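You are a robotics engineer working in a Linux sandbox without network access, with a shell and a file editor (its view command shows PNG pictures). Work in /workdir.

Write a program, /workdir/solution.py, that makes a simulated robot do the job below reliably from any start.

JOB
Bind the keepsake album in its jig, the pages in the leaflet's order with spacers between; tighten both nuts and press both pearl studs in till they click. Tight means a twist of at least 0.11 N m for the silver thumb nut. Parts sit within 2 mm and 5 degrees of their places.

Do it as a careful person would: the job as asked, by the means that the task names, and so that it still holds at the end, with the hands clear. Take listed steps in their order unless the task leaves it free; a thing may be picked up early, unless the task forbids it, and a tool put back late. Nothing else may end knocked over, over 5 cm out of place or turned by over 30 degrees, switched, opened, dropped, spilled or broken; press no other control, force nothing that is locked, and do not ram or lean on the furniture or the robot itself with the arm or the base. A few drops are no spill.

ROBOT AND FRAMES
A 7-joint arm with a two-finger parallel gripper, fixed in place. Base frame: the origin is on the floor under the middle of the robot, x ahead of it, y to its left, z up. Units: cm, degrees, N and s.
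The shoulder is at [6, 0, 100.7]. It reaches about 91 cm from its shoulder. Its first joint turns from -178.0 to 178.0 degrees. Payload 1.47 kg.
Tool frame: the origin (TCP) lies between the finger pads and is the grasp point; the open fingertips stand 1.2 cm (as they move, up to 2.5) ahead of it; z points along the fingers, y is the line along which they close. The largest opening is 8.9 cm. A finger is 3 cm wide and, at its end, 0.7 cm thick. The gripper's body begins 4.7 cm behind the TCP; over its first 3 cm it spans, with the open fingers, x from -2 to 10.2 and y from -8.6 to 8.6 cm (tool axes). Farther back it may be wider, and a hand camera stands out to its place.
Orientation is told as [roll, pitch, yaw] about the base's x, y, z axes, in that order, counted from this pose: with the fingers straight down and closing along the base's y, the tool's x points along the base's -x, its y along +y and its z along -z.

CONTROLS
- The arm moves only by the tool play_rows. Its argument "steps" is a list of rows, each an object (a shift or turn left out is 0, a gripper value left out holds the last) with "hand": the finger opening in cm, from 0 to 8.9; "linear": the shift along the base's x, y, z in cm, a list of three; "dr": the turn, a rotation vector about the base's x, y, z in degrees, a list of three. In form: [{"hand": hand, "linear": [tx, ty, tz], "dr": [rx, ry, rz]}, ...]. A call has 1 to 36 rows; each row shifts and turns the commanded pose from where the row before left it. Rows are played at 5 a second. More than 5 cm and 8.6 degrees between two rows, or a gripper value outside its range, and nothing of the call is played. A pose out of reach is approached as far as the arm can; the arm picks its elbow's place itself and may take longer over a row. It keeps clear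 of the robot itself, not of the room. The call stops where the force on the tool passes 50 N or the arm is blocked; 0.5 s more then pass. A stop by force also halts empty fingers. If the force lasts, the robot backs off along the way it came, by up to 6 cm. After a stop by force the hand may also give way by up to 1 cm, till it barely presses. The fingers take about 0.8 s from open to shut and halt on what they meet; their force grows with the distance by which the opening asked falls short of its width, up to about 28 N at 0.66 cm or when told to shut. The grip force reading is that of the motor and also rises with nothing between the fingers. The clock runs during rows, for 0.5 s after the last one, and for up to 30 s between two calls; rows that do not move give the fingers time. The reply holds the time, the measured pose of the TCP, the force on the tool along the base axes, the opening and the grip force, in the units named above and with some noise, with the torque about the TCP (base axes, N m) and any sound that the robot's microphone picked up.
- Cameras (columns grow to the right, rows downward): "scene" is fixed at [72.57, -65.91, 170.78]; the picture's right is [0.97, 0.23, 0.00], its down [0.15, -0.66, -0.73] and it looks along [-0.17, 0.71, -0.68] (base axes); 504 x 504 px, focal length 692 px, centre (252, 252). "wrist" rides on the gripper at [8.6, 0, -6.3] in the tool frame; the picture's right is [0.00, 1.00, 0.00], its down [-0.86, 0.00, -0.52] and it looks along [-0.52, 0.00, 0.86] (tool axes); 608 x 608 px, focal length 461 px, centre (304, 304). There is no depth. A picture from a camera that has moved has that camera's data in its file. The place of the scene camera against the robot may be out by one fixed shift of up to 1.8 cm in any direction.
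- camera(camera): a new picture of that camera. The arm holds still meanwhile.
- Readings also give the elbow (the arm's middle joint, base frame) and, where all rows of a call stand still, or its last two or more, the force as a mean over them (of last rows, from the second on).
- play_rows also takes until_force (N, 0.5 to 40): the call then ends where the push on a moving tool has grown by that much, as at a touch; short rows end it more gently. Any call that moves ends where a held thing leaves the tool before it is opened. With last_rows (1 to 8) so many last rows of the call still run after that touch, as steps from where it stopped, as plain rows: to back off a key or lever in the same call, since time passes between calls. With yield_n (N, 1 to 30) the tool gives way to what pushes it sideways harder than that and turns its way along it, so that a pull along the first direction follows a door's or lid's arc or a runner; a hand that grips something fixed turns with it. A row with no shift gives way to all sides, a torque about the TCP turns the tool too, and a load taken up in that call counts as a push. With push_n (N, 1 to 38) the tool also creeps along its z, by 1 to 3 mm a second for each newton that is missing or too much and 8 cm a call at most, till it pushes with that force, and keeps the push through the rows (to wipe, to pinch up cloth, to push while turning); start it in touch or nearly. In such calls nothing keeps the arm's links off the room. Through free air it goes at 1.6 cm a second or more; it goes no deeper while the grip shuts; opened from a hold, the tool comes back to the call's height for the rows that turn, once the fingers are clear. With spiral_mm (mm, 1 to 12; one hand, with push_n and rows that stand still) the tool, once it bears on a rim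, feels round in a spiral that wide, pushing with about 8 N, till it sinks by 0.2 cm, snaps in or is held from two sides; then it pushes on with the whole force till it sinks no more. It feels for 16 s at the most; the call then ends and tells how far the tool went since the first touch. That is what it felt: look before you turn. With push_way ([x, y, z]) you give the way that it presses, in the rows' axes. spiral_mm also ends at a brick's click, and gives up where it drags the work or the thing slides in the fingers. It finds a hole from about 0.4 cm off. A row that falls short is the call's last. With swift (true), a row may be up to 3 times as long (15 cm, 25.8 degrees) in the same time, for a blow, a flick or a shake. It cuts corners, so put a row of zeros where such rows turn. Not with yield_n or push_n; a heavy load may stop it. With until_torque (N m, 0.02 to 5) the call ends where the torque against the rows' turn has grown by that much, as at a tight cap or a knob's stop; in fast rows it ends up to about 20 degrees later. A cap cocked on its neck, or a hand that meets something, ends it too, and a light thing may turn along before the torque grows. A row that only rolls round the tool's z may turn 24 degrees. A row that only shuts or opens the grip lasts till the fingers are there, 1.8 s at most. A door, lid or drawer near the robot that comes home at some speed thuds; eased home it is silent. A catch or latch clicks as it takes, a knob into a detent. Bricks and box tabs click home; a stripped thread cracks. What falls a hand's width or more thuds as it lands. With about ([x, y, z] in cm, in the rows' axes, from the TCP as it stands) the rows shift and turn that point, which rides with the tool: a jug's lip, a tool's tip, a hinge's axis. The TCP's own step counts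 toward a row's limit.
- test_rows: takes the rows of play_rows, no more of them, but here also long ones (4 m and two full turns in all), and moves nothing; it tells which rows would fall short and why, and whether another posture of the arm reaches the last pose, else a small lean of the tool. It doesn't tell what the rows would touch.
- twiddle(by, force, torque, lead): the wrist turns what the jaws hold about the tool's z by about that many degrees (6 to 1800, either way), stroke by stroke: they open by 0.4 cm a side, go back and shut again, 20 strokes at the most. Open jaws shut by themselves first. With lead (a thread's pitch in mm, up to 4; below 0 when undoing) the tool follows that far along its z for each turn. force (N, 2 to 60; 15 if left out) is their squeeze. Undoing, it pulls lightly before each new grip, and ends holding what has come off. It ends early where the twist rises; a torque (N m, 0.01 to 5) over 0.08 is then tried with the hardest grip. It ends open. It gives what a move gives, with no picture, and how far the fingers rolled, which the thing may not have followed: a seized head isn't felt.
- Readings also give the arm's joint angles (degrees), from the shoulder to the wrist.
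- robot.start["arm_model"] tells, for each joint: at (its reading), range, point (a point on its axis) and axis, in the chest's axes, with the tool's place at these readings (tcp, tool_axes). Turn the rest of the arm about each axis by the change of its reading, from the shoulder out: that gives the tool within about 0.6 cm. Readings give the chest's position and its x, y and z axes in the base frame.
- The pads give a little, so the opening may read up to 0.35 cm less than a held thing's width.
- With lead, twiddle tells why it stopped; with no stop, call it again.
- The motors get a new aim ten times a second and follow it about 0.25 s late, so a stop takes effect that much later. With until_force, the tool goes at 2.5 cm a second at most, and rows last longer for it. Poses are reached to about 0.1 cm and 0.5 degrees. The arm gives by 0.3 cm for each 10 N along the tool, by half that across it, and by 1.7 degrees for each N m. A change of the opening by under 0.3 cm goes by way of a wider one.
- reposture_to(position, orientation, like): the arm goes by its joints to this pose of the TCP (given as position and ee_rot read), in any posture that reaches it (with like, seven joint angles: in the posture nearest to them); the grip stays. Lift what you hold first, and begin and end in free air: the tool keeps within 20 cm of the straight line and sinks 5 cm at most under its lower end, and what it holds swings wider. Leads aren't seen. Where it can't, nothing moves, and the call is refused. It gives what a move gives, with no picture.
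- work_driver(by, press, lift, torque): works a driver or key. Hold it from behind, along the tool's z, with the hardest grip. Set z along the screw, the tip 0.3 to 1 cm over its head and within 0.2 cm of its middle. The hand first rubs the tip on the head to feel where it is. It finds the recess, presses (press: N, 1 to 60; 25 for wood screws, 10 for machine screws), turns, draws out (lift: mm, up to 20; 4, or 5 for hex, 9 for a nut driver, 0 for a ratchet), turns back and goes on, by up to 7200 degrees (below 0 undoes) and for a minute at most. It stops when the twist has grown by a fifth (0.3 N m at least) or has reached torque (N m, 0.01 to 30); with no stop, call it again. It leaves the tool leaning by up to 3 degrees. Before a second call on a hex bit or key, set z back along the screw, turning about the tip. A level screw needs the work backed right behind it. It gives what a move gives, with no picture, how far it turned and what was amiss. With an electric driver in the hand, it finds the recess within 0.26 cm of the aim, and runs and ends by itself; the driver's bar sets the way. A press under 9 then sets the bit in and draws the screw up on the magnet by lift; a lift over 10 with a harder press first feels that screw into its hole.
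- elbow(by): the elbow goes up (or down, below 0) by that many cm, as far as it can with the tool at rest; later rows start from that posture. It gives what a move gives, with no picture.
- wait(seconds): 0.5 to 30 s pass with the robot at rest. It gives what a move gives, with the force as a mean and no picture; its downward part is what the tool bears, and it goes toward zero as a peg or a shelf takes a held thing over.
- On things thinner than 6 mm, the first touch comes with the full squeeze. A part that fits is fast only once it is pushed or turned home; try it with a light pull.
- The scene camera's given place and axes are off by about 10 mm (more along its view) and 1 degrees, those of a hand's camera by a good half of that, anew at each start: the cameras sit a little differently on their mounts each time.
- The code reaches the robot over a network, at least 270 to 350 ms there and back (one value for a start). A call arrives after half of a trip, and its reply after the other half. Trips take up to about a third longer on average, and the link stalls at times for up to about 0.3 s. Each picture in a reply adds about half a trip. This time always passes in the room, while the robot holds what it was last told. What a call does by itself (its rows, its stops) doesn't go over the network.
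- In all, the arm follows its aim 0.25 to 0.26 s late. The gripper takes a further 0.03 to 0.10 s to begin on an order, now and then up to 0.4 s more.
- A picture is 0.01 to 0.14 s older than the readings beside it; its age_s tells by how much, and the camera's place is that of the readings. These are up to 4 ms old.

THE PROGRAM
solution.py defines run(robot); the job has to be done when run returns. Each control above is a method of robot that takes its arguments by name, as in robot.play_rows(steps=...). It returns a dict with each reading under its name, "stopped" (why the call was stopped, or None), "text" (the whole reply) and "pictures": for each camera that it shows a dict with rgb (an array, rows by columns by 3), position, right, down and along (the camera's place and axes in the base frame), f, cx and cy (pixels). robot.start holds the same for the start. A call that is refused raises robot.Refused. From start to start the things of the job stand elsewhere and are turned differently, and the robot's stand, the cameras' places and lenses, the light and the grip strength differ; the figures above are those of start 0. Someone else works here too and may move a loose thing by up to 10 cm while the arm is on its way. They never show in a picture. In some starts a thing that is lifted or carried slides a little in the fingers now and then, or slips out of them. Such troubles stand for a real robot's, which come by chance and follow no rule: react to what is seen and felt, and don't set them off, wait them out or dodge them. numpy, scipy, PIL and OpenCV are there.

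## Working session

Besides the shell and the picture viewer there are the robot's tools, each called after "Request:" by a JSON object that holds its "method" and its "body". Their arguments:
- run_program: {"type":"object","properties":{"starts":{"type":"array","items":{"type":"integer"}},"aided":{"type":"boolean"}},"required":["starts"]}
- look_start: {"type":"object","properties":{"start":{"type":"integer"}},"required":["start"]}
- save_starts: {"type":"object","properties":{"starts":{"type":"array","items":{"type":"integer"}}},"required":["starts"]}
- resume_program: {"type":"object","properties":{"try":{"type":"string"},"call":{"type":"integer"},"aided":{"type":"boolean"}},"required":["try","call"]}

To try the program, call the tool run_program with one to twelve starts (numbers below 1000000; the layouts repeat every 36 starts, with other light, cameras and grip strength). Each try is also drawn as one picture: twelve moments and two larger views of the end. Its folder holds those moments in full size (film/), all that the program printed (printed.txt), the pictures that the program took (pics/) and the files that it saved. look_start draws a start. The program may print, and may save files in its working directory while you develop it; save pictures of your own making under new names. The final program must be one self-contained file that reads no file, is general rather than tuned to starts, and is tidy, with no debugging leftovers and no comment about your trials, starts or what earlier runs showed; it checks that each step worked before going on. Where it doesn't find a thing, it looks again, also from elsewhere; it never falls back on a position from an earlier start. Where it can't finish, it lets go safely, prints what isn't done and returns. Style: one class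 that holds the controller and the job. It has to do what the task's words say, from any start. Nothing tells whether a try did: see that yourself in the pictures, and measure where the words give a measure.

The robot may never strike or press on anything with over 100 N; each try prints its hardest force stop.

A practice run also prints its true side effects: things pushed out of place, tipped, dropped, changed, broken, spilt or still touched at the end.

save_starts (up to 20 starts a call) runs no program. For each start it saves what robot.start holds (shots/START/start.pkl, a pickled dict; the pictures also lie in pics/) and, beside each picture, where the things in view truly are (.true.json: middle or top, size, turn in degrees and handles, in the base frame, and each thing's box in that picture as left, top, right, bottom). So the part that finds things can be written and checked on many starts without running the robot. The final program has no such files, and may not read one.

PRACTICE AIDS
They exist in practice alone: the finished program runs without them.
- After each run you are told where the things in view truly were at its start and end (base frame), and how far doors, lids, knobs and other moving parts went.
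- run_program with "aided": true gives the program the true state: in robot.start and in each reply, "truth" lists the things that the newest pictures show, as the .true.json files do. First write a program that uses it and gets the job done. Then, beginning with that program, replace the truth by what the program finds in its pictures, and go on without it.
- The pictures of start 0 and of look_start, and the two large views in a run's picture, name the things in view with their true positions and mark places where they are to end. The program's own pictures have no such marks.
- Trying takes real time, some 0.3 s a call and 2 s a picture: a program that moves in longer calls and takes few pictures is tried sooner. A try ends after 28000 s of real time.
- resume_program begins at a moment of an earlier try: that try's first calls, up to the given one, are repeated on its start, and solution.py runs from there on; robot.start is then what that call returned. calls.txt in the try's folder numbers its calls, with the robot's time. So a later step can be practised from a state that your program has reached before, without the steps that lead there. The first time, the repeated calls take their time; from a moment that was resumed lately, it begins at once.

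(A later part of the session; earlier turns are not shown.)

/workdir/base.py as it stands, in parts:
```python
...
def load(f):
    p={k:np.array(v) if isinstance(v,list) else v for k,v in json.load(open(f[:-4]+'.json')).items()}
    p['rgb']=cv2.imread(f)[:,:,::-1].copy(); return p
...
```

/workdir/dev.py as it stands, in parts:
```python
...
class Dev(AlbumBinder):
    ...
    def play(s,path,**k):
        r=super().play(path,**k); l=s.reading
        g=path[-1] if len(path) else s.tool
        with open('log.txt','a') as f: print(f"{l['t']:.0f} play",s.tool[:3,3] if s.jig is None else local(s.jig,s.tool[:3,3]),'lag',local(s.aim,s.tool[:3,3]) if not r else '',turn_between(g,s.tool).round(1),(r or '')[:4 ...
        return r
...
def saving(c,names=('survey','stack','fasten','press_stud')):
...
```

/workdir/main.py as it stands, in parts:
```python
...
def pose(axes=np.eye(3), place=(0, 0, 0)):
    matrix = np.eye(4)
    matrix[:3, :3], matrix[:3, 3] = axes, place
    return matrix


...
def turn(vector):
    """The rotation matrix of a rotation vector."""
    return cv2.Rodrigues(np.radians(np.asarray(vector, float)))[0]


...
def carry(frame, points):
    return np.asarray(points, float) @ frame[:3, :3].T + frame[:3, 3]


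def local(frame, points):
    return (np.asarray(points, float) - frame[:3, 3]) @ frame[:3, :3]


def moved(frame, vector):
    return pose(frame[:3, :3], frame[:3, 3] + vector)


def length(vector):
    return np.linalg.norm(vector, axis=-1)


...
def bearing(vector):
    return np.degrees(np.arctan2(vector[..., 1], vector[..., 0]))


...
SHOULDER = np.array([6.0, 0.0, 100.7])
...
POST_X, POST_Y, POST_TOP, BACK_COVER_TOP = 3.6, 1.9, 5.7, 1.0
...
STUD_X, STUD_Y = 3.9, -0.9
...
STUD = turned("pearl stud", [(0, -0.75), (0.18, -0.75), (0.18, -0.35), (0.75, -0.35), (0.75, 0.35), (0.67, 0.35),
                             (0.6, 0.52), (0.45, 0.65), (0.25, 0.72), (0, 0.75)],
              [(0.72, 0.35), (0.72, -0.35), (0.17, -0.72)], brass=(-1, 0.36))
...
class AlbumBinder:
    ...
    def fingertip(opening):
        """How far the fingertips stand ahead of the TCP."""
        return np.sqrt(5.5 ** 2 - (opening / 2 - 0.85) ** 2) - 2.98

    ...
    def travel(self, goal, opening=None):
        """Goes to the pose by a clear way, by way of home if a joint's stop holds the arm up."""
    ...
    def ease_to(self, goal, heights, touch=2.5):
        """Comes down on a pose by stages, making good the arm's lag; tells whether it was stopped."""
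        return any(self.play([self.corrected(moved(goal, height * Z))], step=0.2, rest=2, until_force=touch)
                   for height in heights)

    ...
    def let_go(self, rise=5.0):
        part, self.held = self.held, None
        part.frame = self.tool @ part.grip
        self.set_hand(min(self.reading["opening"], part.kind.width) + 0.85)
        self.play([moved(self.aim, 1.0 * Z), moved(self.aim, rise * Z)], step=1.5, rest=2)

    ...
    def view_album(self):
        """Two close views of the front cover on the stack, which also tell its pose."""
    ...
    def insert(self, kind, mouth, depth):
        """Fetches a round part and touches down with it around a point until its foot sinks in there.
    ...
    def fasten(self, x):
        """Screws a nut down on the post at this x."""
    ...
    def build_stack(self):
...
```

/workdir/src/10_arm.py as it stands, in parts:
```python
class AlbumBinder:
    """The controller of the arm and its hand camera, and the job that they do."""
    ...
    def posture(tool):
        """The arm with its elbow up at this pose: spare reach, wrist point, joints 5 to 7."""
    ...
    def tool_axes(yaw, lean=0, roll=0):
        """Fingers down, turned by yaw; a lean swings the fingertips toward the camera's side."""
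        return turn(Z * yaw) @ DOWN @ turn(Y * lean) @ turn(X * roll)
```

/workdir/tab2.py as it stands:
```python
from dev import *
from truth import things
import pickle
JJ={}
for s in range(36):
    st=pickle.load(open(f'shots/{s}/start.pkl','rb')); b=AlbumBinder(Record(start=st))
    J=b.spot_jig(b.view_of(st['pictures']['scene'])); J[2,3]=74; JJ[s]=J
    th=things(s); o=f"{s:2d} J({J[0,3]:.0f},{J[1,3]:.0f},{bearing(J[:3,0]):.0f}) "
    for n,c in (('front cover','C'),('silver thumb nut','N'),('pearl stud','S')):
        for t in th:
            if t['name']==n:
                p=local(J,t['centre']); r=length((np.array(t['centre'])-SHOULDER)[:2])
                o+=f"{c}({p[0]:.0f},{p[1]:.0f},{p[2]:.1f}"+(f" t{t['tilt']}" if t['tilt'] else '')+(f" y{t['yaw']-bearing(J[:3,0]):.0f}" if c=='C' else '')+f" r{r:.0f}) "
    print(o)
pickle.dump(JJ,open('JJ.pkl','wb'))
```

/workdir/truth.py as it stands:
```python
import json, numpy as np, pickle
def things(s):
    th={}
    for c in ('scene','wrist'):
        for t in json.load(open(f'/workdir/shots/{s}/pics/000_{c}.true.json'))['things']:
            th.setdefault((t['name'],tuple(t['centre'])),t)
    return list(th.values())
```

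Request:
{"method": "resume_program", "body": {"try": "028_start34", "call": 421, "aided": true}}

```text
start 34: the program crashed; ended at 1340 s after 22 calls; force stops 0; side effects: none; picture: runs/029_start34/film.png
truly, at the start (base frame, cm): spacer strip middle [27.2, 30.5, 75.8], turned -45.0 degrees; pink page middle [74.6, -1.3, 75.9], turned -33.0 degrees; spacer strip middle [30.0, 33.3, 75.8], turned -45.0 degrees; yellow page middle [67.9, 16.7, 75.9], turned -45.0 degrees; spacer strip middle [32.9, 36.1, 75.8], turned -45.0 degrees; green page middle [65.8, -4.5, 75.9], turned -45.0 degrees; spacer strip middle [35.7, 39.0, 75.8], turned -45.0 degrees; blue page middle [58.9, 15.2, 75.8], turned 141.0 degrees; spacer strip middle [38.5, 41.8, 75.8], turned -45.0 degrees; purple page middle [56.2, 5.2, 75.9], turned -45.0 degrees; spacer strip middle [41.4, 44.6, 75.8], turned -45.0 degrees; front cover middle [79.3, 8.9, 75.8], turned -45.0 degrees; silver thumb nut middle [52.6, 33.9, 74.5], turned -107.0 degrees; pearl stud middle [42.2, 55.7, 74.8], turned 35.0 degrees; page rest middle [66.8, 6.1, 74.8], turned -45.0 degrees; back cover middle [48.8, 28.7, 77.2], turned -45.0 degrees
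truly, at the end (base frame, cm): pink page middle [48.8, 28.7, 75.7], turned -45.0 degrees; yellow page middle [48.8, 28.7, 76.3], turned -45.0 degrees; green page middle [48.8, 28.7, 77.0], turned -44.0 degrees; blue page middle [48.7, 28.7, 77.6], turned -44.0 degrees; purple page middle [48.7, 28.6, 78.2], turned -44.0 degrees; spacer strip middle [41.7, 44.9, 75.8], turned -42.0 degrees; front cover middle [48.8, 28.7, 78.8], turned -44.0 degrees; silver thumb nut middle [47.5, 32.6, 79.3], turned 106.0 degrees; pearl stud middle [41.6, 21.6, 74.8], turned 0.0 degrees; silver thumb nut middle [52.7, 27.5, 79.3], turned -72.0 degrees; pearl stud middle [42.2, 55.7, 74.8], turned 35.0 degrees; spacer rest middle [32.1, 39.7, 74.8], turned -45.0 degrees; album leaflet middle [65.0, 40.7, 87.3], turned -45.0 degrees; page rest middle [66.8, 6.1, 74.8], turned -45.0 degrees
1292 v102 view_album: [-0.01  0.1   4.98] yaw 0.6 tilt [-9.5  0.1]
1300 v104 examine: True pearl stud [-30.5   -7.71   0.67] yaw 45.0 tilt [-0. -0.]
1326 v105 grip_at: True pearl stud [-30.5   -7.71   0.67] yaw 45.0 tilt [-0. -0.] lean 0 yaw -135 d0.24 o1.43 [-0.54  0.    2.28] pitch 0.0 roll -0.0
1340 v105 put_down: [-0.15 -9.62  8.17] lean 0 yaw -105
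1340 v105 insert: False pearl stud mouth [-3.9  -0.83  5.13] foot None
Traceback (most recent call last):
  File "solution.py", line 8, in run
    c.let_go(3)
    ~~~~~~~~^^^
  File "/workdir/main.py", line 1085, in let_go
    part.frame = self.tool @ part.grip
                             ^^^^^^^^^
AttributeError: 'NoneType' object has no attribute 'grip'
```

```bash
cd /workdir; cat > solution.py <<'E'
import sys; sys.path.insert(0,'/workdir')
from dev import *
def run(robot):
    c=Dev(robot); c.verbose=False; saving(c,())
    c.build_stack()
    c.fasten(-POST_X); c.fasten(POST_X); J=c.jig
    for x in (-STUD_X,STUD_X):
        views,C=c.view_album()
        part=c.insert(STUD,carry(C,(x,STUD_Y,0)),0.3)
        c.let_go(3)
        tool=pose(c.tool_axes(bearing(c.album[:3,0])-90),carry(C,(x,STUD_Y-0.3,1.1+c.fingertip(0))))
        c.travel(moved(tool,1.5*Z),0); c.ease_to(tool,(0.8,0.4,-0.6),3); print('touch',c.tool[2,3]-tool[2,3])
        for f in (6,12,20,28,36):
            c.play([],rest=6,push_n=f); r=c.reading; print(f,local(tool,c.tool[:3,3]),r['ft_force'])
        c.play([moved(c.tool,3*Z)],step=1); part.done=True
    c.view_album(); print([(t['name'][:9],t['centre'],t['tilt']) for t in c.truth if 'stud' in t['name'] or 'cover' in t['name']])
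E
python tab2.py | cut -c1-170
```

```text
 0 J(55,34,-48) C(35,13,1.3 t11 y-23 r85) N(-28,-9,1.3 r55) N(-29,-2,1.3 r61) S(8,-11,0.8 r51) 
 1 J(56,30,-48) C(38,8,1.6 t32 y124 r81) N(-3,-11,0.5 r47) N(11,-8,0.5 r54) S(6,-12,0.8 r48) 
 2 J(54,20,-40) C(42,6,0.6 t10 y148 r84) N(-31,8,0.5 r55) N(-28,16,0.5 r62) S(-0,10,0.8 r61) S(-30,-10,0.8 r37) 
 3 J(51,35,-48) C(36,13,0.2 y174 r81) N(-1,-15,0.5 r42) N(-27,-8,0.5 r54) S(-0,6,0.8 r63) S(-20,10,0.8 r69) 
 4 J(50,36,-48) C(34,14,1.2 t24 y119 r80) N(-4,-9,0.5 r48) N(-30,-9,0.5 r55) S(-7,11,0.8 r68) S(-22,-16,0.8 r45) 
 5 J(52,25,-48) C(31,8,1.8 y-18 r73) N(-29,18,0.5 r71) N(-1,-14,0.5 r39) S(7,-8,0.8 r47) 
 6 J(56,39,-48) C(39,9,1.1 t19 y28 r84) N(-21,16,0.5 r81) N(-2,-12,0.5 r51) S(2,-17,0.8 r46) S(-4,-18,0.8 r45) 
 7 J(45,30,-48) C(46,9,1.1 t9 y180 r77) N(3,-10,0.5 r39) N(-21,17,0.5 r68) S(-3,-8,0.8 r41) S(-3,-5,0.8 r44) 
 8 J(44,33,-48) C(44,12,1.1 t10 y-113 r77) N(9,-12,0.5 r40) N(-24,3,1.3 r58) S(-21,-18,0.8 r38) 
 9 J(51,31,-48) C(31,11,1.4 t20 y184 r76) N(2,-12,0.5 r43) N(4,-7,0.5 r48) S(-27,-18,0.8 r41) S(-4,-14,0.8 r40) 
10 J(56,24,-48) C(37,15,1.2 t12 y-86 r86) N(-28,-13,0.5 r42) S(-29,-6,0.8 r49) S(-1,10,0.8 r65) 
11 J(51,25,-40) C(44,4,1.2 t9 y205 r81) N(6,-12,0.5 r44) N(-5,-14,0.5 r36) S(-30,-3,0.8 r47) S(-28,-15,0.8 r34) 
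12 J(49,20,-48) C(37,12,1.4 t12 y54 r76) N(5,-12,0.5 r38) N(-32,-3,0.5 r46) S(-20,-18,0.8 r28) S(-25,-17,0.8 r30) 
13 J(48,36,-48) C(40,14,0.6 t4 y-70 r81) N(16,-11,0.5 r48) N(6,-14,0.5 r42) S(-18,-18,0.8 r41) S(-25,-17,0.8 r46) 
14 J(52,25,-48) C(31,10,1.2 t10 y121 r75) N(-30,5,0.8 t31 r58) N(-3,-6,0.5 r46) S(-22,10,0.8 r62) S(5,-7,0.8 r47) 
15 J(56,18,-40) C(37,3,1.3 t15 y-135 r80) N(0,-12,0.5 r43) N(8,-14,0.5 r47) S(-6,3,0.8 r53) S(-32,-9,0.8 r38) 
16 J(53,34,-48) C(33,10,1.6 t6 y2 r78) N(-23,17,0.5 r77) N(-28,-3,0.9 t90 r59) S(-2,-8,0.8 r50) S(-22,12,0.8 r72) 
17 J(57,15,-48) C(31,11,0.7 t5 y-122 r80) N(4,-14,0.5 r44) N(-5,4,0.5 r55) S(-2,-11,0.8 r43) S(-8,-9,0.8 r41) 
18 J(51,35,-48) C(39,11,1.8 t15 y156 r80) N(-25,-14,0.5 r48) N(-26,-4,0.5 r57) S(4,-5,0.8 r52) S(-27,-8,0.8 r54) 
19 J(52,24,-48) C(45,10,1.2 t11 y4 r84) N(-27,2,0.5 r54) N(6,-11,0.5 r44) S(-1,-9,0.8 r43) S(-19,13,0.8 r64) 
20 J(56,28,-48) C(37,7,1.0 y-88 r80) N(12,-9,0.5 r54) N(-27,-18,0.5 r41) S(-24,-18,0.8 r40) S(8,-10,0.8 r51) 
21 J(54,36,-48) C(35,5,1.8 y-2 r77) N(-29,-15,0.5 r51) N(-25,-18,0.5 r47) S(4,-6,0.8 r55) S(5,-12,0.8 r50) 
22 J(51,32,-48) C(37,4,1.6 t15 y183 r73) N(5,-14,0.5 r42) N(-30,-11,0.5 r50) S(9,7,0.8 r64) S(-3,-6,0.8 r49) 
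23 J(59,30,-40) C(32,8,1.1 t9 y218 r84) N(-32,8,0.5 r65) N(-32,-1,0.5 r57) S(-8,-9,0.8 r50) S(-2,-10,0.8 r51) 
24 J(57,32,-48) C(28,13,1.1 t10 y-78 r82) N(-5,-9,0.5 r51) N(-9,-12,0.5 r47) S(-11,-4,0.8 r55) S(-8,8,0.8 r68) 
25 J(55,23,-48) C(36,11,1.3 t26 y-53 r81) N(4,-16,0.5 r40) N(-27,-20,0.5 r33) S(-4,-15,0.8 r39) S(7,-10,0.8 r47) 
26 J(53,12,-48) C(33,14,0.2 y-10 r80) N(1,10,0.5 r58) N(-26,-2,1.3 r42) S(-24,23,0.8 r66) S(-25,13,0.8 r57) 
27 J(50,26,-48) C(32,11,1.4 t13 y-87 r75) N(0,-8,0.5 r44) N(4,-13,0.5 r40) S(-7,-9,0.8 r41) S(-36,-2,0.8 r54) 
28 J(58,17,-48) C(33,13,0.2 y-24 r83) N(-12,-9,0.5 r42) S(-30,16,0.8 r67) S(-12,-14,0.8 r38) 
29 J(45,25,-48) C(38,10,1.8 t8 y24 r71) N(1,-7,0.5 r39) N(-21,13,0.5 r60) S(-11,6,0.8 r51) S(-10,-2,0.8 r43) 
30 J(57,20,-48) C(39,11,1.0 t18 y144 r85) N(-34,4,0.5 r57) N(-29,-2,1.3 r50) S(-34,-9,0.8 r44) S(2,7,0.8 r62) 
31 J(64,29,-48) C(1,-10,0.2 y37 r55) N(-7,-17,0.5 r46) N(-24,-21,0.5 r42) S(-31,-15,0.8 r49) 
32 J(49,20,-48) C(1,-11,0.2 y-118 r38) N(-9,-10,0.5 r36) S(-10,6,0.8 r51) 
33 J(51,33,-40) C(32,5,0.9 t7 y-102 r74) N(-4,-8,0.5 r47) N(-29,2,0.5 r58) S(-2,8,0.8 r63) S(1,-11,0.8 r45) 
34 J(48,28,-48) C(35,10,1.8 y3 r74) N(-2,7,0.5 r58) S(-25,14,0.8 r66) 
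35 J(58,26,-48) C(34,7,1.5 t6 y-32 r81) N(3,-17,0.5 r44) N(-23,9,0.5 r66) S(-22,15,0.8 r72) S(-23,18,0.8 r75) 
```

Request:
{"method": "run_program", "body": {"starts": [8,14], "aided": true}}

```text
start 8: the program crashed; ended at 1228 s after 409 calls; force stops 0; side effects: none; picture: runs/030_start8/film.png
truly, at the start (base frame, cm): spacer strip middle [23.7, 34.0, 75.8], turned -45.0 degrees; pink page middle [67.2, 4.1, 75.9], turned -47.0 degrees; spacer strip middle [26.5, 36.8, 75.8], turned -45.0 degrees; yellow page middle [64.0, 19.6, 75.9], turned -47.0 degrees; spacer strip middle [29.3, 39.7, 75.8], turned -45.0 degrees; green page middle [61.2, -1.5, 75.9], turned -47.0 degrees; spacer strip middle [32.2, 42.5, 75.8], turned -45.0 degrees; blue page middle [58.0, 14.0, 75.9], turned -47.0 degrees; spacer strip middle [35.0, 45.3, 75.8], turned -45.0 degrees; purple page middle [51.9, 8.4, 75.9], turned -47.0 degrees; spacer strip middle [37.8, 48.2, 75.8], turned -45.0 degrees; front cover middle [82.9, 8.5, 75.1], turned -161.0 degrees; silver thumb nut middle [41.6, 17.9, 74.5], turned -82.0 degrees; pearl stud middle [16.7, 36.4, 74.8], turned 37.0 degrees; silver thumb nut middle [30.7, 53.0, 75.3], turned 88.0 degrees; back cover middle [45.2, 32.3, 77.2], turned -45.0 degrees
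truly, at the end (base frame, cm): pink page middle [45.2, 32.3, 75.7], turned -46.0 degrees; yellow page middle [45.3, 32.2, 76.3], turned -45.0 degrees; green page middle [45.2, 32.2, 76.9], turned -45.0 degrees; blue page middle [45.3, 32.3, 77.6], turned -46.0 degrees; purple page middle [45.3, 32.3, 78.2], turned -46.0 degrees; front cover middle [45.2, 32.3, 78.7], turned -46.0 degrees; silver thumb nut middle [44.1, 36.1, 79.4], turned 116.0 degrees; pearl stud middle [38.1, 25.1, 74.8], turned 63.0 degrees; silver thumb nut middle [49.1, 31.0, 79.4], turned -73.0 degrees; back cover middle [45.3, 32.2, 77.2], turned -45.0 degrees; spacer rest middle [28.6, 43.3, 74.8], turned -45.0 degrees; album leaflet middle [61.5, 44.3, 87.3], turned -45.0 degrees; page rest middle [62.6, 9.0, 74.8], turned -47.0 degrees
24.96   4.41   1.5 ] yaw 45.0 tilt [ 0.1 -0.1]
946 v65 examine: True thumb nut [-24.87   4.31   1.45] yaw 45.0 tilt [-0. -0.]
967 v66 grip_at: True thumb nut [-24.87   4.31   1.45] yaw 45.0 tilt [-0. -0.] lean 0 yaw -135 d0.40 o1.73 [ 0.01 -0.02  2.14] pitch -0.0 roll 0.1
971 v67 measure_grip: True [ 0.06 -0.04  2.06] pitch 1.1 roll -0.0 (array([1.  , 1.  , 0.91, 0.92]), np.float64(0.0))
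982.1 HEARD {'stopped in row 3': "the force on the tool changed by as much as was asked; the commanded pose now lies on the row's line, as far along as the tool got"} []
982 v67 ease_to: stopped at [-0.03 -0.02  0.07] F [-0.3, -0.2, 0.7] stopped in row 3: the force on the tool 
992.5 HEARD {'stopped in row 7': "the force on the tool changed by as much as was asked; the commanded pose now lies on the row's line, as far along as the tool got"} []
992 v69 ease_to: stopped at [-0.05 -0.03 -0.38] F [-0.1, -0.2, 0.6] stopped in row 7: the force on the tool 
992 v69 insert: True thumb nut mouth [3.62 2.05 5.71] foot [3.58 2.01 5.33]
1067 twiddle [3.68 1.95 8.09] fingers rolled: 1100.0 | strokes: 7
1134 twiddle [3.57 1.95 7.83] fingers rolled: 1080.0 | strokes: 7
1165 twiddle [3.61 1.94 7.8 ] fingers rolled: 184.0 | strokes: 4 | stopped: the twist at the wrist rose to the torque asked for
1167 v69 tighten: True [ 3.55  2.11 11.68] joints allow a turn about the tool's z of: [170.0, -250.0]
1178 v71 view_album: [-0.05  0.14  4.9 ] yaw -0.8 tilt [-3.6 -0.4]
1183.6 HEARD {'out of reach, approached as far as the arm can': 'row 1'} []
1188 v73 examine: True pearl stud [-23.08 -17.21   0.62] yaw 45.0 tilt [-0. -0.]
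1210 v74 grip_at: True pearl stud [-23.08 -17.21   0.62] yaw 45.0 tilt [-0. -0.] lean 0 yaw -135 d0.24 o1.47 [0.51 0.05 2.26] pitch 0.0 roll 0.1
1214 v75 measure_grip: True [ 0.55 -0.05  2.11] pitch 0.4 roll 0.0 (array([1., 1., 1., 1.]), np.float64(0.0))
1228 v75 put_down: [  0.47 -10.49   7.88] lean 0 yaw -105
1228 v75 insert: False pearl stud mouth [-3.96 -0.7   4.93] foot None
Traceback (most recent call last):
  File "solution.py", line 10, in run
    c.let_go(3)
    ~~~~~~~~^^^
  File "/workdir/main.py", line 1085, in let_go
    part.frame = self.tool @ part.grip
                             ^^^^^^^^^
AttributeError: 'NoneType' object has no attribute 'grip'

start 14: the program crashed; ended at 1149 s after 386 calls; force stops 0; side effects: none; picture: runs/030_start14/film.png
truly, at the start (base frame, cm): spacer strip middle [30.8, 26.9, 75.8], turned -45.0 degrees; pink page middle [68.8, 1.1, 75.9], turned -51.0 degrees; spacer strip middle [33.6, 29.8, 75.8], turned -45.0 degrees; yellow page middle [66.7, 16.8, 75.9], turned -51.0 degrees; spacer strip middle [36.4, 32.6, 75.8], turned -45.0 degrees; green page middle [60.8, -4.3, 75.9], turned 113.0 degrees; spacer strip middle [39.2, 35.4, 75.8], turned -45.0 degrees; blue page middle [60.3, 11.7, 75.9], turned -51.0 degrees; spacer strip middle [42.1, 38.3, 75.8], turned -45.0 degrees; purple page middle [53.9, 6.6, 75.9], turned -51.0 degrees; spacer strip middle [44.9, 41.1, 75.8], turned -45.0 degrees; front cover middle [80.0, 8.7, 75.2], turned 73.0 degrees; silver thumb nut middle [36.0, 50.2, 74.8], turned -119.0 degrees; pearl stud middle [45.1, 47.8, 74.8], turned 119.0 degrees; silver thumb nut middle [45.6, 23.4, 74.5], turned 61.0 degrees; pearl stud middle [50.3, 16.2, 74.8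], turned -94.0 degrees
truly, at the end (base frame, cm): pink page middle [52.3, 25.1, 75.7], turned -45.0 degrees; yellow page middle [52.4, 25.1, 76.3], turned -45.0 degrees; green page middle [52.3, 25.1, 76.9], turned -45.0 degrees; blue page middle [52.3, 25.1, 77.6], turned -45.0 degrees; purple page middle [52.3, 25.1, 78.2], turned -45.0 degrees; front cover middle [52.3, 25.2, 78.7], turned -45.0 degrees; silver thumb nut middle [56.2, 23.9, 79.4], turned -168.0 degrees; pearl stud middle [45.1, 47.8, 74.8], turned 119.0 degrees; silver thumb nut middle [51.1, 29.0, 79.4], turned -67.0 degrees; pearl stud middle [45.1, 18.0, 74.8], turned -93.0 degrees; back cover middle [52.3, 25.1, 77.2], turned -45.0 degrees; spacer rest middle [35.6, 36.2, 74.8], turned -45.0 degrees; page rest middle [64.5, 6.4, 74.8], turned -51.0 degrees; album leaflet middle [68.6, 37.2, 87.3], turned -45.0 degrees
 30 yaw -228 d0.40 o1.73 [-0.95  0.16  2.19] pitch 1.3 roll 0.1
904 v64 measure_grip: True [-0.96 -0.03  2.12] pitch -1.2 roll 0.0 (array([1.  , 0.93, 0.91, 1.  ]), np.float64(0.0))
914.5 HEARD {'stopped in row 4': "the force on the tool changed by as much as was asked; the commanded pose now lies on the row's line, as far along as the tool got"} []
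914 v64 ease_to: stopped at [-0.07 -0.01  0.01] F [-0.1, -0.1, -0.2] stopped in row 4: the force on the tool 
924.3 HEARD {'stopped in row 7': "the force on the tool changed by as much as was asked; the commanded pose now lies on the row's line, as far along as the tool got"} []
924 v66 ease_to: stopped at [-0.02  0.03 -0.37] F [-0.9, 0.3, 0.8] stopped in row 7: the force on the tool 
924 v66 insert: True thumb nut mouth [3.64 2.02 5.75] foot [3.62 2.05 5.38]
998 twiddle [3.63 1.86 8.22] fingers rolled: 1110.0 | strokes: 7
1066 twiddle [3.67 1.93 7.98] fingers rolled: 1080.0 | strokes: 7
1092 twiddle [3.61 1.97 7.98] fingers rolled: 108.0 | strokes: 3 | stopped: the twist at the wrist rose to the torque asked for
1093 v66 tighten: True [ 3.76  1.84 11.95] joints allow a turn about the tool's z of: [100.0, -300.0]
1104 v68 view_album: [-0.01  0.07  4.94] yaw -0.4 tilt [-3.4 -0.3]
1111 v70 examine: True pearl stud [ 4.85 -7.75  0.89] yaw 45.0 tilt [-0. -0.]
1132 v71 grip_at: True pearl stud [ 4.85 -7.75  0.89] yaw 45.0 tilt [-0. -0.] lean 0 yaw -105 d0.24 o1.49 [ 0.07 -0.03  2.22] pitch 0.2 roll 0.3
1134 v72 measure_grip: True [ 0.15 -0.04  2.2 ] pitch 1.3 roll 0.0 (array([1.  , 1.  , 1.  , 0.79]), np.float64(0.0))
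1145.0 HEARD {'stopped in row 5': "the force on the tool changed by as much as was asked; the commanded pose now lies on the row's line, as far along as the tool got"} []
1145 v72 ease_to: stopped at [-0.08 -0.02  0.09] F [0.2, -0.1, -0.2] stopped in row 5: the force on the tool 
1149 v72 put_down: [  0.06 -10.09   7.99] lean 1 yaw -105
1149 v72 insert: False pearl stud mouth [-3.91 -0.8   4.97] foot None
Traceback (most recent call last):
  File "solution.py", line 10, in run
    c.let_go(3)
    ~~~~~~~~^^^
  File "/workdir/main.py", line 1085, in let_go
    part.frame = self.tool @ part.grip
                             ^^^^^^^^^
AttributeError: 'NoneType' object has no attribute 'grip'
```

```bash
cd /workdir; cat > t17.py <<'E'
from dev import *
from truth import things
JJ=pickle.load(open('JJ.pkl','rb')); b=AlbumBinder(Record(start=dict(ee_rot=[0,0,0],position=[0,0,0],opening=8,stopped=None)))
for s in (0,1,2,3,18,25,28,30,35,26,19,20,23,15,10,6,4,11,24,13,17):
    t=[t for t in things(s) if t['name']=='front cover'][0]; c=np.array(t['centre']); rad=bearing(c-SHOULDER); off=(t['yaw']-rad+90)%180-90
    o=f"{s:2d} r{length((c-SHOULDER)[:2]):.1f} off {off:4.0f} tilt {t['tilt']:2} "
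    for skew in (0,10,20,30,40,45):
        best=(-99,0)
        for lean in (0,10,20,30,38,46,54,60):
            for sg in (1,-1):
                d=rad+off-sg*skew; e=turn(Z*(rad+off))@X
                if abs(d-rad)>100: continue
                A=b.tool_axes(d,lean); 
                if (A[:,2]@turn(Z*d)@X)<0: A=b.tool_axes(d+180,lean)
                for sh in (0,1,2,3.5):
                    if sh>5.5-2.6*np.tan(np.radians(skew))-0.8: continue
                    low=c-e*sh+0*Z; T=pose(A,low-A@(-1.48,0,b.fingertip(7))); arm=b.posture(T)
                    if arm.twist<100 and arm.bend>14: best=max(best,(arm.spare,lean))
        o+=f"| {skew}: {best[0]:5.1f} L{best[1]:2d} "
    print(o)
E
python t17.py
```

```text
 0 r84.5 off  -83 tilt 11 | 0: -11.3 L20 | 10:  -8.8 L46 | 20:  -5.5 L60 | 30:  -2.4 L60 | 40:   0.0 L60 | 45:   0.7 L60 
 1 r81.1 off   71 tilt 32 | 0:  -4.8 L46 | 10:  -1.6 L60 | 20:   1.2 L60 | 30:   3.1 L60 | 40:   4.3 L60 | 45:   4.5 L60 
 2 r83.7 off  -70 tilt 10 | 0:  -7.1 L46 | 10:  -3.9 L60 | 20:  -0.8 L60 | 30:   1.1 L60 | 40:   2.2 L60 | 45:   2.3 L60 
 3 r80.9 off  -66 tilt  0 | 0:  -3.0 L54 | 10:   0.1 L60 | 20:   2.5 L60 | 30:   3.8 L60 | 40:   3.9 L54 | 45:   3.6 L38 
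18 r80.3 off  -82 tilt 15 | 0:  -7.1 L20 | 10:  -4.5 L46 | 20:  -1.3 L60 | 30:   1.4 L60 | 40:   3.4 L60 | 45:   4.1 L60 
25 r81.3 off   76 tilt 26 | 0:  -6.6 L38 | 10:  -3.7 L54 | 20:  -0.4 L60 | 30:   1.9 L60 | 40:   3.5 L60 | 45:   4.0 L60 
28 r83.3 off  -73 tilt  0 | 0:  -7.6 L38 | 10:  -4.5 L54 | 20:  -1.3 L60 | 30:   0.9 L60 | 40:   2.2 L60 | 45:   2.4 L60 
30 r85.3 off  -83 tilt 18 | 0: -12.2 L20 | 10:  -9.8 L46 | 20:  -6.6 L60 | 30:  -3.4 L60 | 40:  -0.8 L60 | 45:  -0.0 L60 
35 r80.9 off  -84 tilt  6 | 0:  -8.0 L20 | 10:  -5.8 L46 | 20:  -2.6 L60 | 30:   0.4 L60 | 40:   2.5 L60 | 45:   3.3 L60 
26 r80.3 off  -56 tilt  0 | 0:   1.3 L60 | 10:   3.6 L60 | 20:   5.2 L60 | 30:   4.6 L54 | 40:   4.8 L38 | 45:   3.6 L30 
19 r83.9 off  -42 tilt 11 | 0:   2.2 L60 | 10:   3.5 L60 | 20:   3.7 L60 | 30:   2.6 L38 | 40:   3.1 L38 | 45:   3.1 L38 
20 r80.3 off   40 tilt  0 | 0:   5.4 L60 | 10:   6.0 L54 | 20:   5.8 L38 | 30:   4.2 L30 | 40:   4.4 L30 | 45:   4.4 L30 
23 r83.6 off  -13 tilt  9 | 0:   4.5 L38 | 10:   3.7 L46 | 20:   4.4 L60 | 30:   2.9 L38 | 40:   3.5 L60 | 45:   3.3 L60 
15 r80.5 off    7 tilt 15 | 0:   6.1 L30 | 10:   6.5 L38 | 20:   6.5 L54 | 30:   5.4 L60 | 40:   5.8 L60 | 45:   5.4 L60 
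10 r85.9 off   41 tilt 12 | 0:   0.8 L60 | 10:   2.0 L60 | 20:   2.0 L60 | 30:   1.6 L46 | 40:   1.1 L38 | 45:   1.1 L38 
 6 r84.1 off  -31 tilt 19 | 0:   3.8 L60 | 10:   3.2 L46 | 20:   3.8 L38 | 30:   3.1 L38 | 40:   2.9 L38 | 45:   2.6 L38 
 4 r80.4 off   57 tilt 24 | 0:   1.1 L60 | 10:   3.5 L60 | 20:   5.2 L60 | 30:   4.8 L54 | 40:   4.9 L38 | 45:   4.9 L38 
11 r81.2 off  -15 tilt  9 | 0:   6.0 L38 | 10:   5.7 L54 | 20:   6.1 L60 | 30:   5.1 L38 | 40:   4.6 L54 | 45:   4.8 L54 
24 r82.0 off   40 tilt 10 | 0:   4.1 L60 | 10:   5.2 L60 | 20:   4.5 L38 | 30:   4.4 L38 | 40:   3.5 L38 | 45:   3.4 L38 
13 r80.6 off   51 tilt  4 | 0:   2.6 L60 | 10:   4.6 L60 | 20:   5.8 L60 | 30:   4.4 L38 | 40:   4.3 L38 | 45:   3.7 L30 
17 r80.3 off   11 tilt  5 | 0:   6.0 L30 | 10:   6.3 L38 | 20:   6.5 L54 | 30:   5.4 L38 | 40:   5.4 L54 | 45:   5.7 L60 
```

```bash
cd /workdir && ls && wc -l src/*.py && cat build.sh && cat src/00_head.py src/01_const.py src/10_arm.py
```

```text
JJ.pkl
__pycache__
base.py
build.sh
cal.py
col.py
dev.py
ed.py
fing.py
j1.py
last.sh
main.py
mont.py
pics
runs
shots
solution.py
src
start0
t1.py
t10.py
t11.py
t12.py
t13.py
t14.py
t15.py
t16.py
t17.py
t2.py
t3.py
t4.py
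t5.py
t6.py
t7.py
t8.py
t9.py
tab.py
tab2.py
truth.py
v
  101 src/00_head.py
   88 src/01_const.py
   96 src/10_arm.py
   92 src/15_room.py
   72 src/20_cam.py
   97 src/30_cal.py
  159 src/35_plates.py
  132 src/38_rounds.py
  114 src/40_stock.py
  184 src/45_pick.py
  188 src/60_job.py
   11 src/70_run.py
 1334 total
#!/bin/bash
cd /workdir; cat src/*.py > main.py
"""Binds the keepsake album: spacers and pages onto the posts, the cover, two nuts, two studs.

Lengths are in cm and angles in degrees. Poses are 4 x 4 matrices in the base frame. The frame of
a flat part lies in the middle of its upper face, with x along it and y toward its post holes.
The frame of a nut or a stud lies in the middle of its cylinder, with z up through its top.
"""
from itertools import product
from types import SimpleNamespace as Record

import cv2
import numpy as np
from scipy.ndimage import gaussian_filter1d
from scipy.optimize import least_squares, linear_sum_assignment
from scipy.spatial.transform import Rotation

X, Y, Z = np.eye(3)
CUBE = np.array(list(product((-1.0, 1.0), repeat=3)))


def pose(axes=np.eye(3), place=(0, 0, 0)):
    matrix = np.eye(4)
    matrix[:3, :3], matrix[:3, 3] = axes, place
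    return matrix


def shift(x=0, y=0, z=0):
    return pose(place=(x, y, z))


def turn(vector):
    """The rotation matrix of a rotation vector."""
    return cv2.Rodrigues(np.radians(np.asarray(vector, float)))[0]


def turn_between(axes, goal):
    return Rotation.from_matrix(goal[:3, :3] @ axes[:3, :3].T).as_rotvec(degrees=True)


def nudge(frame, step):
    """The frame after a turn (step[:3]) and a shift (step[3:]) in its own axes."""
    return frame @ pose(turn(step[:3]), step[3:6])


def carry(frame, points):
    return np.asarray(points, float) @ frame[:3, :3].T + frame[:3, 3]


def local(frame, points):
    return (np.asarray(points, float) - frame[:3, 3]) @ frame[:3, :3]


def moved(frame, vector):
    return pose(frame[:3, :3], frame[:3, 3] + vector)


def length(vector):
    return np.linalg.norm(vector, axis=-1)


def unit(vector):
    return vector / np.maximum(length(vector), 1e-9)[..., None]


def bearing(vector):
    return np.degrees(np.arctan2(vector[..., 1], vector[..., 0]))


def angle(one, other):
    return np.degrees(np.arccos(np.clip(np.sum(unit(one) * unit(other), -1), -1, 1)))


def swing(start, goal):
    """The shortest rotation vector that takes one direction to another."""
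    return unit(np.cross(start, goal)) * angle(start, goal)


def lattice(*axes):
    return np.array(list(product(*axes)), float)


def box(frame, *spans):
    """A box, as a pose whose axes are its half edges. A single number spans both ways."""
    spans = np.array([span if np.ndim(span) else (-span, span) for span in spans], float)
    return frame @ pose(np.diag(np.ptp(spans, axis=1) / 2), spans.mean(1))


def corners(solid):
    return carry(solid, CUBE)


def gap(ones, others):
    """The least gap between two lists of boxes, by their separating axes; below 0 they overlap."""
    one, other = (np.swapaxes(np.array(boxes)[:, :3], 1, 2) for boxes in (ones, others))
    one, other = np.broadcast_arrays(one[:, None], other[None])
    edges = np.concatenate([one[..., :3, :], other[..., :3, :]], -2)
    crossed = np.cross(one[..., :3, None, :], other[..., None, :3, :]).reshape(*one.shape[:2], 9, 3)
    axes = unit(np.concatenate([edges, crossed + (0, 0, 1e-7)], -2))
    apart = abs(axes @ (one - other)[..., 3, :, None])[..., 0]
    return (apart - abs(axes @ np.swapaxes(edges, -1, -2)).sum(-1)).max(-1).min()


# The robot.
DOWN = np.diag([-1.0, 1.0, -1.0])
SHOULDER = np.array([6.0, 0.0, 100.7])
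UPPER_ARM, FOREARM, WRIST_OFFSET, HAND_LENGTH = 29.77, 35.12, 7.6, 24.7
FOREARM_SKEW = 12.75
CAMERA_MOUNT = pose(np.array([[0, 1, 0], [-0.856, 0, -0.517], [-0.517, 0, 0.856]]).T,
                    (8.64, 0, -6.35))
WIDE_OPEN, FINGER_HALF_WIDTH = 8.9, 1.48
USUAL_TABLE_HEIGHT = 75.0
HOME_POSTURE = (33, -5, 0, 105, 0, 75, -100)
HOME_PLACE, HOME_YAW = (40, 22, 106), -45

# The kit. Colours are log R/G and log B/G.
PAGE_LENGTH, PAGE_WIDTH, ORNAMENT = 11.0, 5.2, 0.4
POST_X, POST_Y, POST_TOP, BACK_COVER_TOP = 3.6, 1.9, 5.7, 1.0
POST_PROUD, NUT_LEAD, NUT_TORQUE = 0.83, 0.8, 0.17
STUD_X, STUD_Y = 3.9, -0.9
BUTTON_X, BUTTON_Y, BUTTON_RADIUS, BUTTON_EYE = 3.5, -0.7, 1.05, 0.26
TABLE_COLOUR, BROWN, WHITE = (0.05, -0.15), (0.32, -0.3), (0.03, -0.05)
PAGE_COLOURS = {"pink": (0.32, 0.03), "yellow": (0.14, -0.87), "green": (-0.35, -0.47),
                "blue": (-0.36, 0.26), "purple": (0.28, 0.37)}
FACE_GRID = lattice(np.linspace(-0.45, 0.45, 15), np.linspace(-0.4, 0.4, 9), (0,))


def plate(name, colour, size, holes=(), relief=0.0, rails=()):
    """A flat kind of thing; its holes come in mirrored pairs, each as x, y and radius.

    Its outline has points on the upper edges, the way out of the plate at each, and the number of
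    the side that each lies on; the holes are side 4.
    """
    half, rows = np.array(size) / 2, []
    holes = [(side * x, y, radius) for x, y, radius in holes for side in (-1, 1)]
    for side, (along, out) in enumerate(((X, Y), (X, -Y), (Y, X), (Y, -X))):
        rows += [(*(share * along * (half - 0.35) + out * half), *out, side)
                 for share in np.linspace(-1, 1, 24 if side < 2 else 12)]
    for (x, y, radius), yaw in product(holes, range(0, 360, 30)):
        rows.append((*((x, y, 0) + radius * turn(Z * yaw)[0]), *-turn(Z * yaw)[0], 4))
    rows = np.array(rows)
    return Record(name=name, flat=True, colour=np.array(colour), size=2 * half, width=size[1],
                  spans=(half[0], half[1], (-size[2], relief)), rails=rails, holes=holes,
                  outline=rows[:, :3], outward=rows[:, 3:6], sides=rows[:, 6].astype(int))


def turned(name, profile, rims, brass=(0, 0)):
    """A round kind of thing, by its profile and its sharp rims, each as radius and height.

    Its skin has points on the surface with their normals; it is brass between two heights.
    """
    profile, rows = np.array(profile, float), []
    for low, high in zip(profile, profile[1:]):
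        count = int(length(high - low) / 0.1) + 1
        rows += [(*(low + (high - low) * (k + 0.5) / count), *unit(high - low)[::-1] * (1, -1)) for k in range(count)]
    rows, radius = np.array(rows), profile[:, 0].max()
    spokes = np.array([turn(Z * yaw)[0] for yaw in range(0, 360, 8)])
    return Record(name=name, flat=False, width=2 * radius, profile=profile, meridian=rows, brass=brass,
                  spans=(radius, radius, (profile[0, 1], profile[-1, 1])),
                  rims=np.concatenate([r * spokes + z * Z for r, z in rims]),
                  skin=np.concatenate([r * spokes[::4] + z * Z for r, z, _, _ in rows[::2]]))


PAGES = [plate(name + " page", colour, (PAGE_LENGTH, PAGE_WIDTH, 0.2), [(POST_X, POST_Y, 0.29)], ORNAMENT)
         for name, colour in PAGE_COLOURS.items()]
COVER = plate("front cover", (0.9, 0.04), (PAGE_LENGTH, PAGE_WIDTH, 0.4),
              [(POST_X, POST_Y, 0.29), (STUD_X, STUD_Y, 0.22)])
SPACER = plate("spacer", WHITE, (PAGE_LENGTH, 1.4, 0.4), [(POST_X, 0, 0.29)])
NUT = turned("thumb nut", [(0, -0.65), (0.53, -0.65), (0.53, -0.45), (0.87, -0.45), (0.87, 0.45), (0, 0.45)],
             [(0.87, 0.45), (0.87, -0.45), (0.25, 0.45), (0.53, -0.65), (0.25, -0.65)])
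POST = turned("post", [(0, -0.7), (0.24, -0.7), (0.24, -0.07), (0.18, 0), (0, 0)], [(0.18, 0)])
STUD = turned("pearl stud", [(0, -0.75), (0.18, -0.75), (0.18, -0.35), (0.75, -0.35), (0.75, 0.35), (0.67, 0.35),
                             (0.6, 0.52), (0.45, 0.65), (0.25, 0.72), (0, 0.75)],
              [(0.72, 0.35), (0.72, -0.35), (0.17, -0.72)], brass=(-1, 0.36))
PAGE_REST = plate("page rest", BROWN, (25.0, 23.6, 0.8), rails=(-11.2, -2.35, 2.35, 11.2))
SPACER_REST = plate("spacer rest", BROWN, (17.8, 23.6, 0.8), rails=(0.8, 5.2))
LEAFLET = plate("leaflet", WHITE, (42.0, 29.7, 0.0))
LEAFLET_SLOPE, LEAFLET_FOOT = 59.5, 1.0

# Where to look for parts, as x and y from the jig and the camera's distance.
SURVEY = ((-22, -4, 38), (-26, 14, 34), (0, -3, 34), (28, -3, 40), (42, 6, 40))
BESIDE = (0, 0.36)
PROBES = (((0, 0), (0, 0), (0.12, 0), (-0.12, 0)), ((0, 0), (0, 0.12), (0, -0.12), (0.22, 0), (-0.22, 0)),
          ((0.12, 0.12), (-0.12, -0.12), (0.12, -0.12), (-0.12, 0.12)))
MAP_HALF, MAP_SCALE = (60, 40), 2


class Unfinished(Exception):
    """A step of the job cannot be done."""




class AlbumBinder:
    """The controller of the arm and its hand camera, and the job that they do."""

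    def __init__(self, robot):
        self.robot = robot
        self.reading = self.tool = self.aim = None
        self.note(robot.start)
        self.mount = CAMERA_MOUNT
        self.tint = np.zeros(3, np.float32)
        self.jig = self.album = None
        self.table = USUAL_TABLE_HEIGHT
        self.fixtures = {}
        self.tabletop = 0
        self.parts, self.missed = [], []
        self.held = None

    # ---------------------------------------------------------------- the arm

    def note(self, reply, aim=None):
        """Keeps a reply's readings, and the commanded pose as long as the arm follows it."""
        self.reading = reply
        axes = Rotation.from_euler("xyz", reply["ee_rot"], degrees=True).as_matrix()
        self.tool = pose(axes @ DOWN, reply["position"])
        follows = (aim is not None and not reply["stopped"]
                   and length(aim[:3, 3] - self.tool[:3, 3]) < 0.5
                   and length(turn_between(aim, self.tool)) < 1.2)
        self.aim = aim if follows else self.tool
        return reply

    def play(self, path, hand=None, step=4.0, rest=1, **options):
        """Goes through the poses in straight lines and returns why it stopped, if it did."""
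        rows, last = [], self.aim
        for goal in path:
            way, rotation = goal[:3, 3] - last[:3, 3], turn_between(last, goal)
            count = int(max(1, np.ceil(length(way) / step), np.ceil(length(rotation) / 8.4)))
            rows += [({"linear": list(way / count), "dr": list(rotation / count)},
                      pose(turn(rotation * k / count) @ last[:3, :3], last[:3, 3] + way * k / count))
                     for k in range(1, count + 1)]
            last = goal
        rows += [({}, last) for _ in range(rest)]
        if hand is not None:
            rows[0][0]["hand"] = float(hand)
        for first in range(0, len(rows), 36):
            steps, aims = zip(*rows[first:first + 36])
            if self.note(self.robot.play_rows(steps=list(steps), **options), aims[-1])["stopped"]:
                break
        return self.reading["stopped"]

    def set_hand(self, opening):
        self.play([], hand=opening, rest=3)

    def go_home(self):
        """Takes up a sound posture high over the table."""
        self.note(self.robot.reposture_to(position=list(HOME_PLACE), orientation=[0, 0, HOME_YAW],
                                          like=list(HOME_POSTURE)))

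    def mind_elbow(self):
        """Raises the elbow where it has sagged aside, since that winds the shoulder toward its stop."""
        if abs(self.reading["joint angles"][2]) > 30:
            self.note(self.robot.elbow(by=20))
            self.play([])

    def corrected(self, goal):
        """The pose to command so that the arm's present lag puts the tool at the goal."""
        return pose(turn(turn_between(self.tool, self.aim)) @ goal[:3, :3],
                    goal[:3, 3] + self.aim[:3, 3] - self.tool[:3, 3])

    @staticmethod
    def posture(tool):
        """The arm with its elbow up at this pose: spare reach, wrist point, joints 5 to 7."""
        along = tool[:3, 2]
        heel = tool[:3, 3] - HAND_LENGTH * along
        forearm = unit(heel - SHOULDER)
        for _ in range(4):
            back = -unit(forearm - (forearm @ along) * along)
            wrist = heel + WRIST_OFFSET * back
            span = length(wrist - SHOULDER)
            cosine = (span ** 2 + FOREARM ** 2 - UPPER_ARM ** 2) / (2 * span * FOREARM)
            dip = np.degrees(np.arccos(min(cosine, 1))) + FOREARM_SKEW
            line = unit(wrist - SHOULDER)
            forearm = turn(unit(np.cross(Z, line)) * dip) @ line
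        roll = bearing(tool[:3, :3].T @ -back)
        twist = angle(np.cross(along, forearm), np.cross(forearm, Z))
        return Record(spare=UPPER_ARM + FOREARM - span, wrist=wrist, forearm=forearm,
                      twist=twist, bend=angle(forearm, along), roll=-roll)

    def reaches(self, tool, spare=0.6):
        arm = self.posture(tool)
        return arm.spare > spare and arm.twist < 100 and 14 < arm.bend < 150 and abs(arm.roll) < 160

    @staticmethod
    def tool_axes(yaw, lean=0, roll=0):
        """Fingers down, turned by yaw; a lean swings the fingertips toward the camera's side."""
        return turn(Z * yaw) @ DOWN @ turn(Y * lean) @ turn(X * roll)
```

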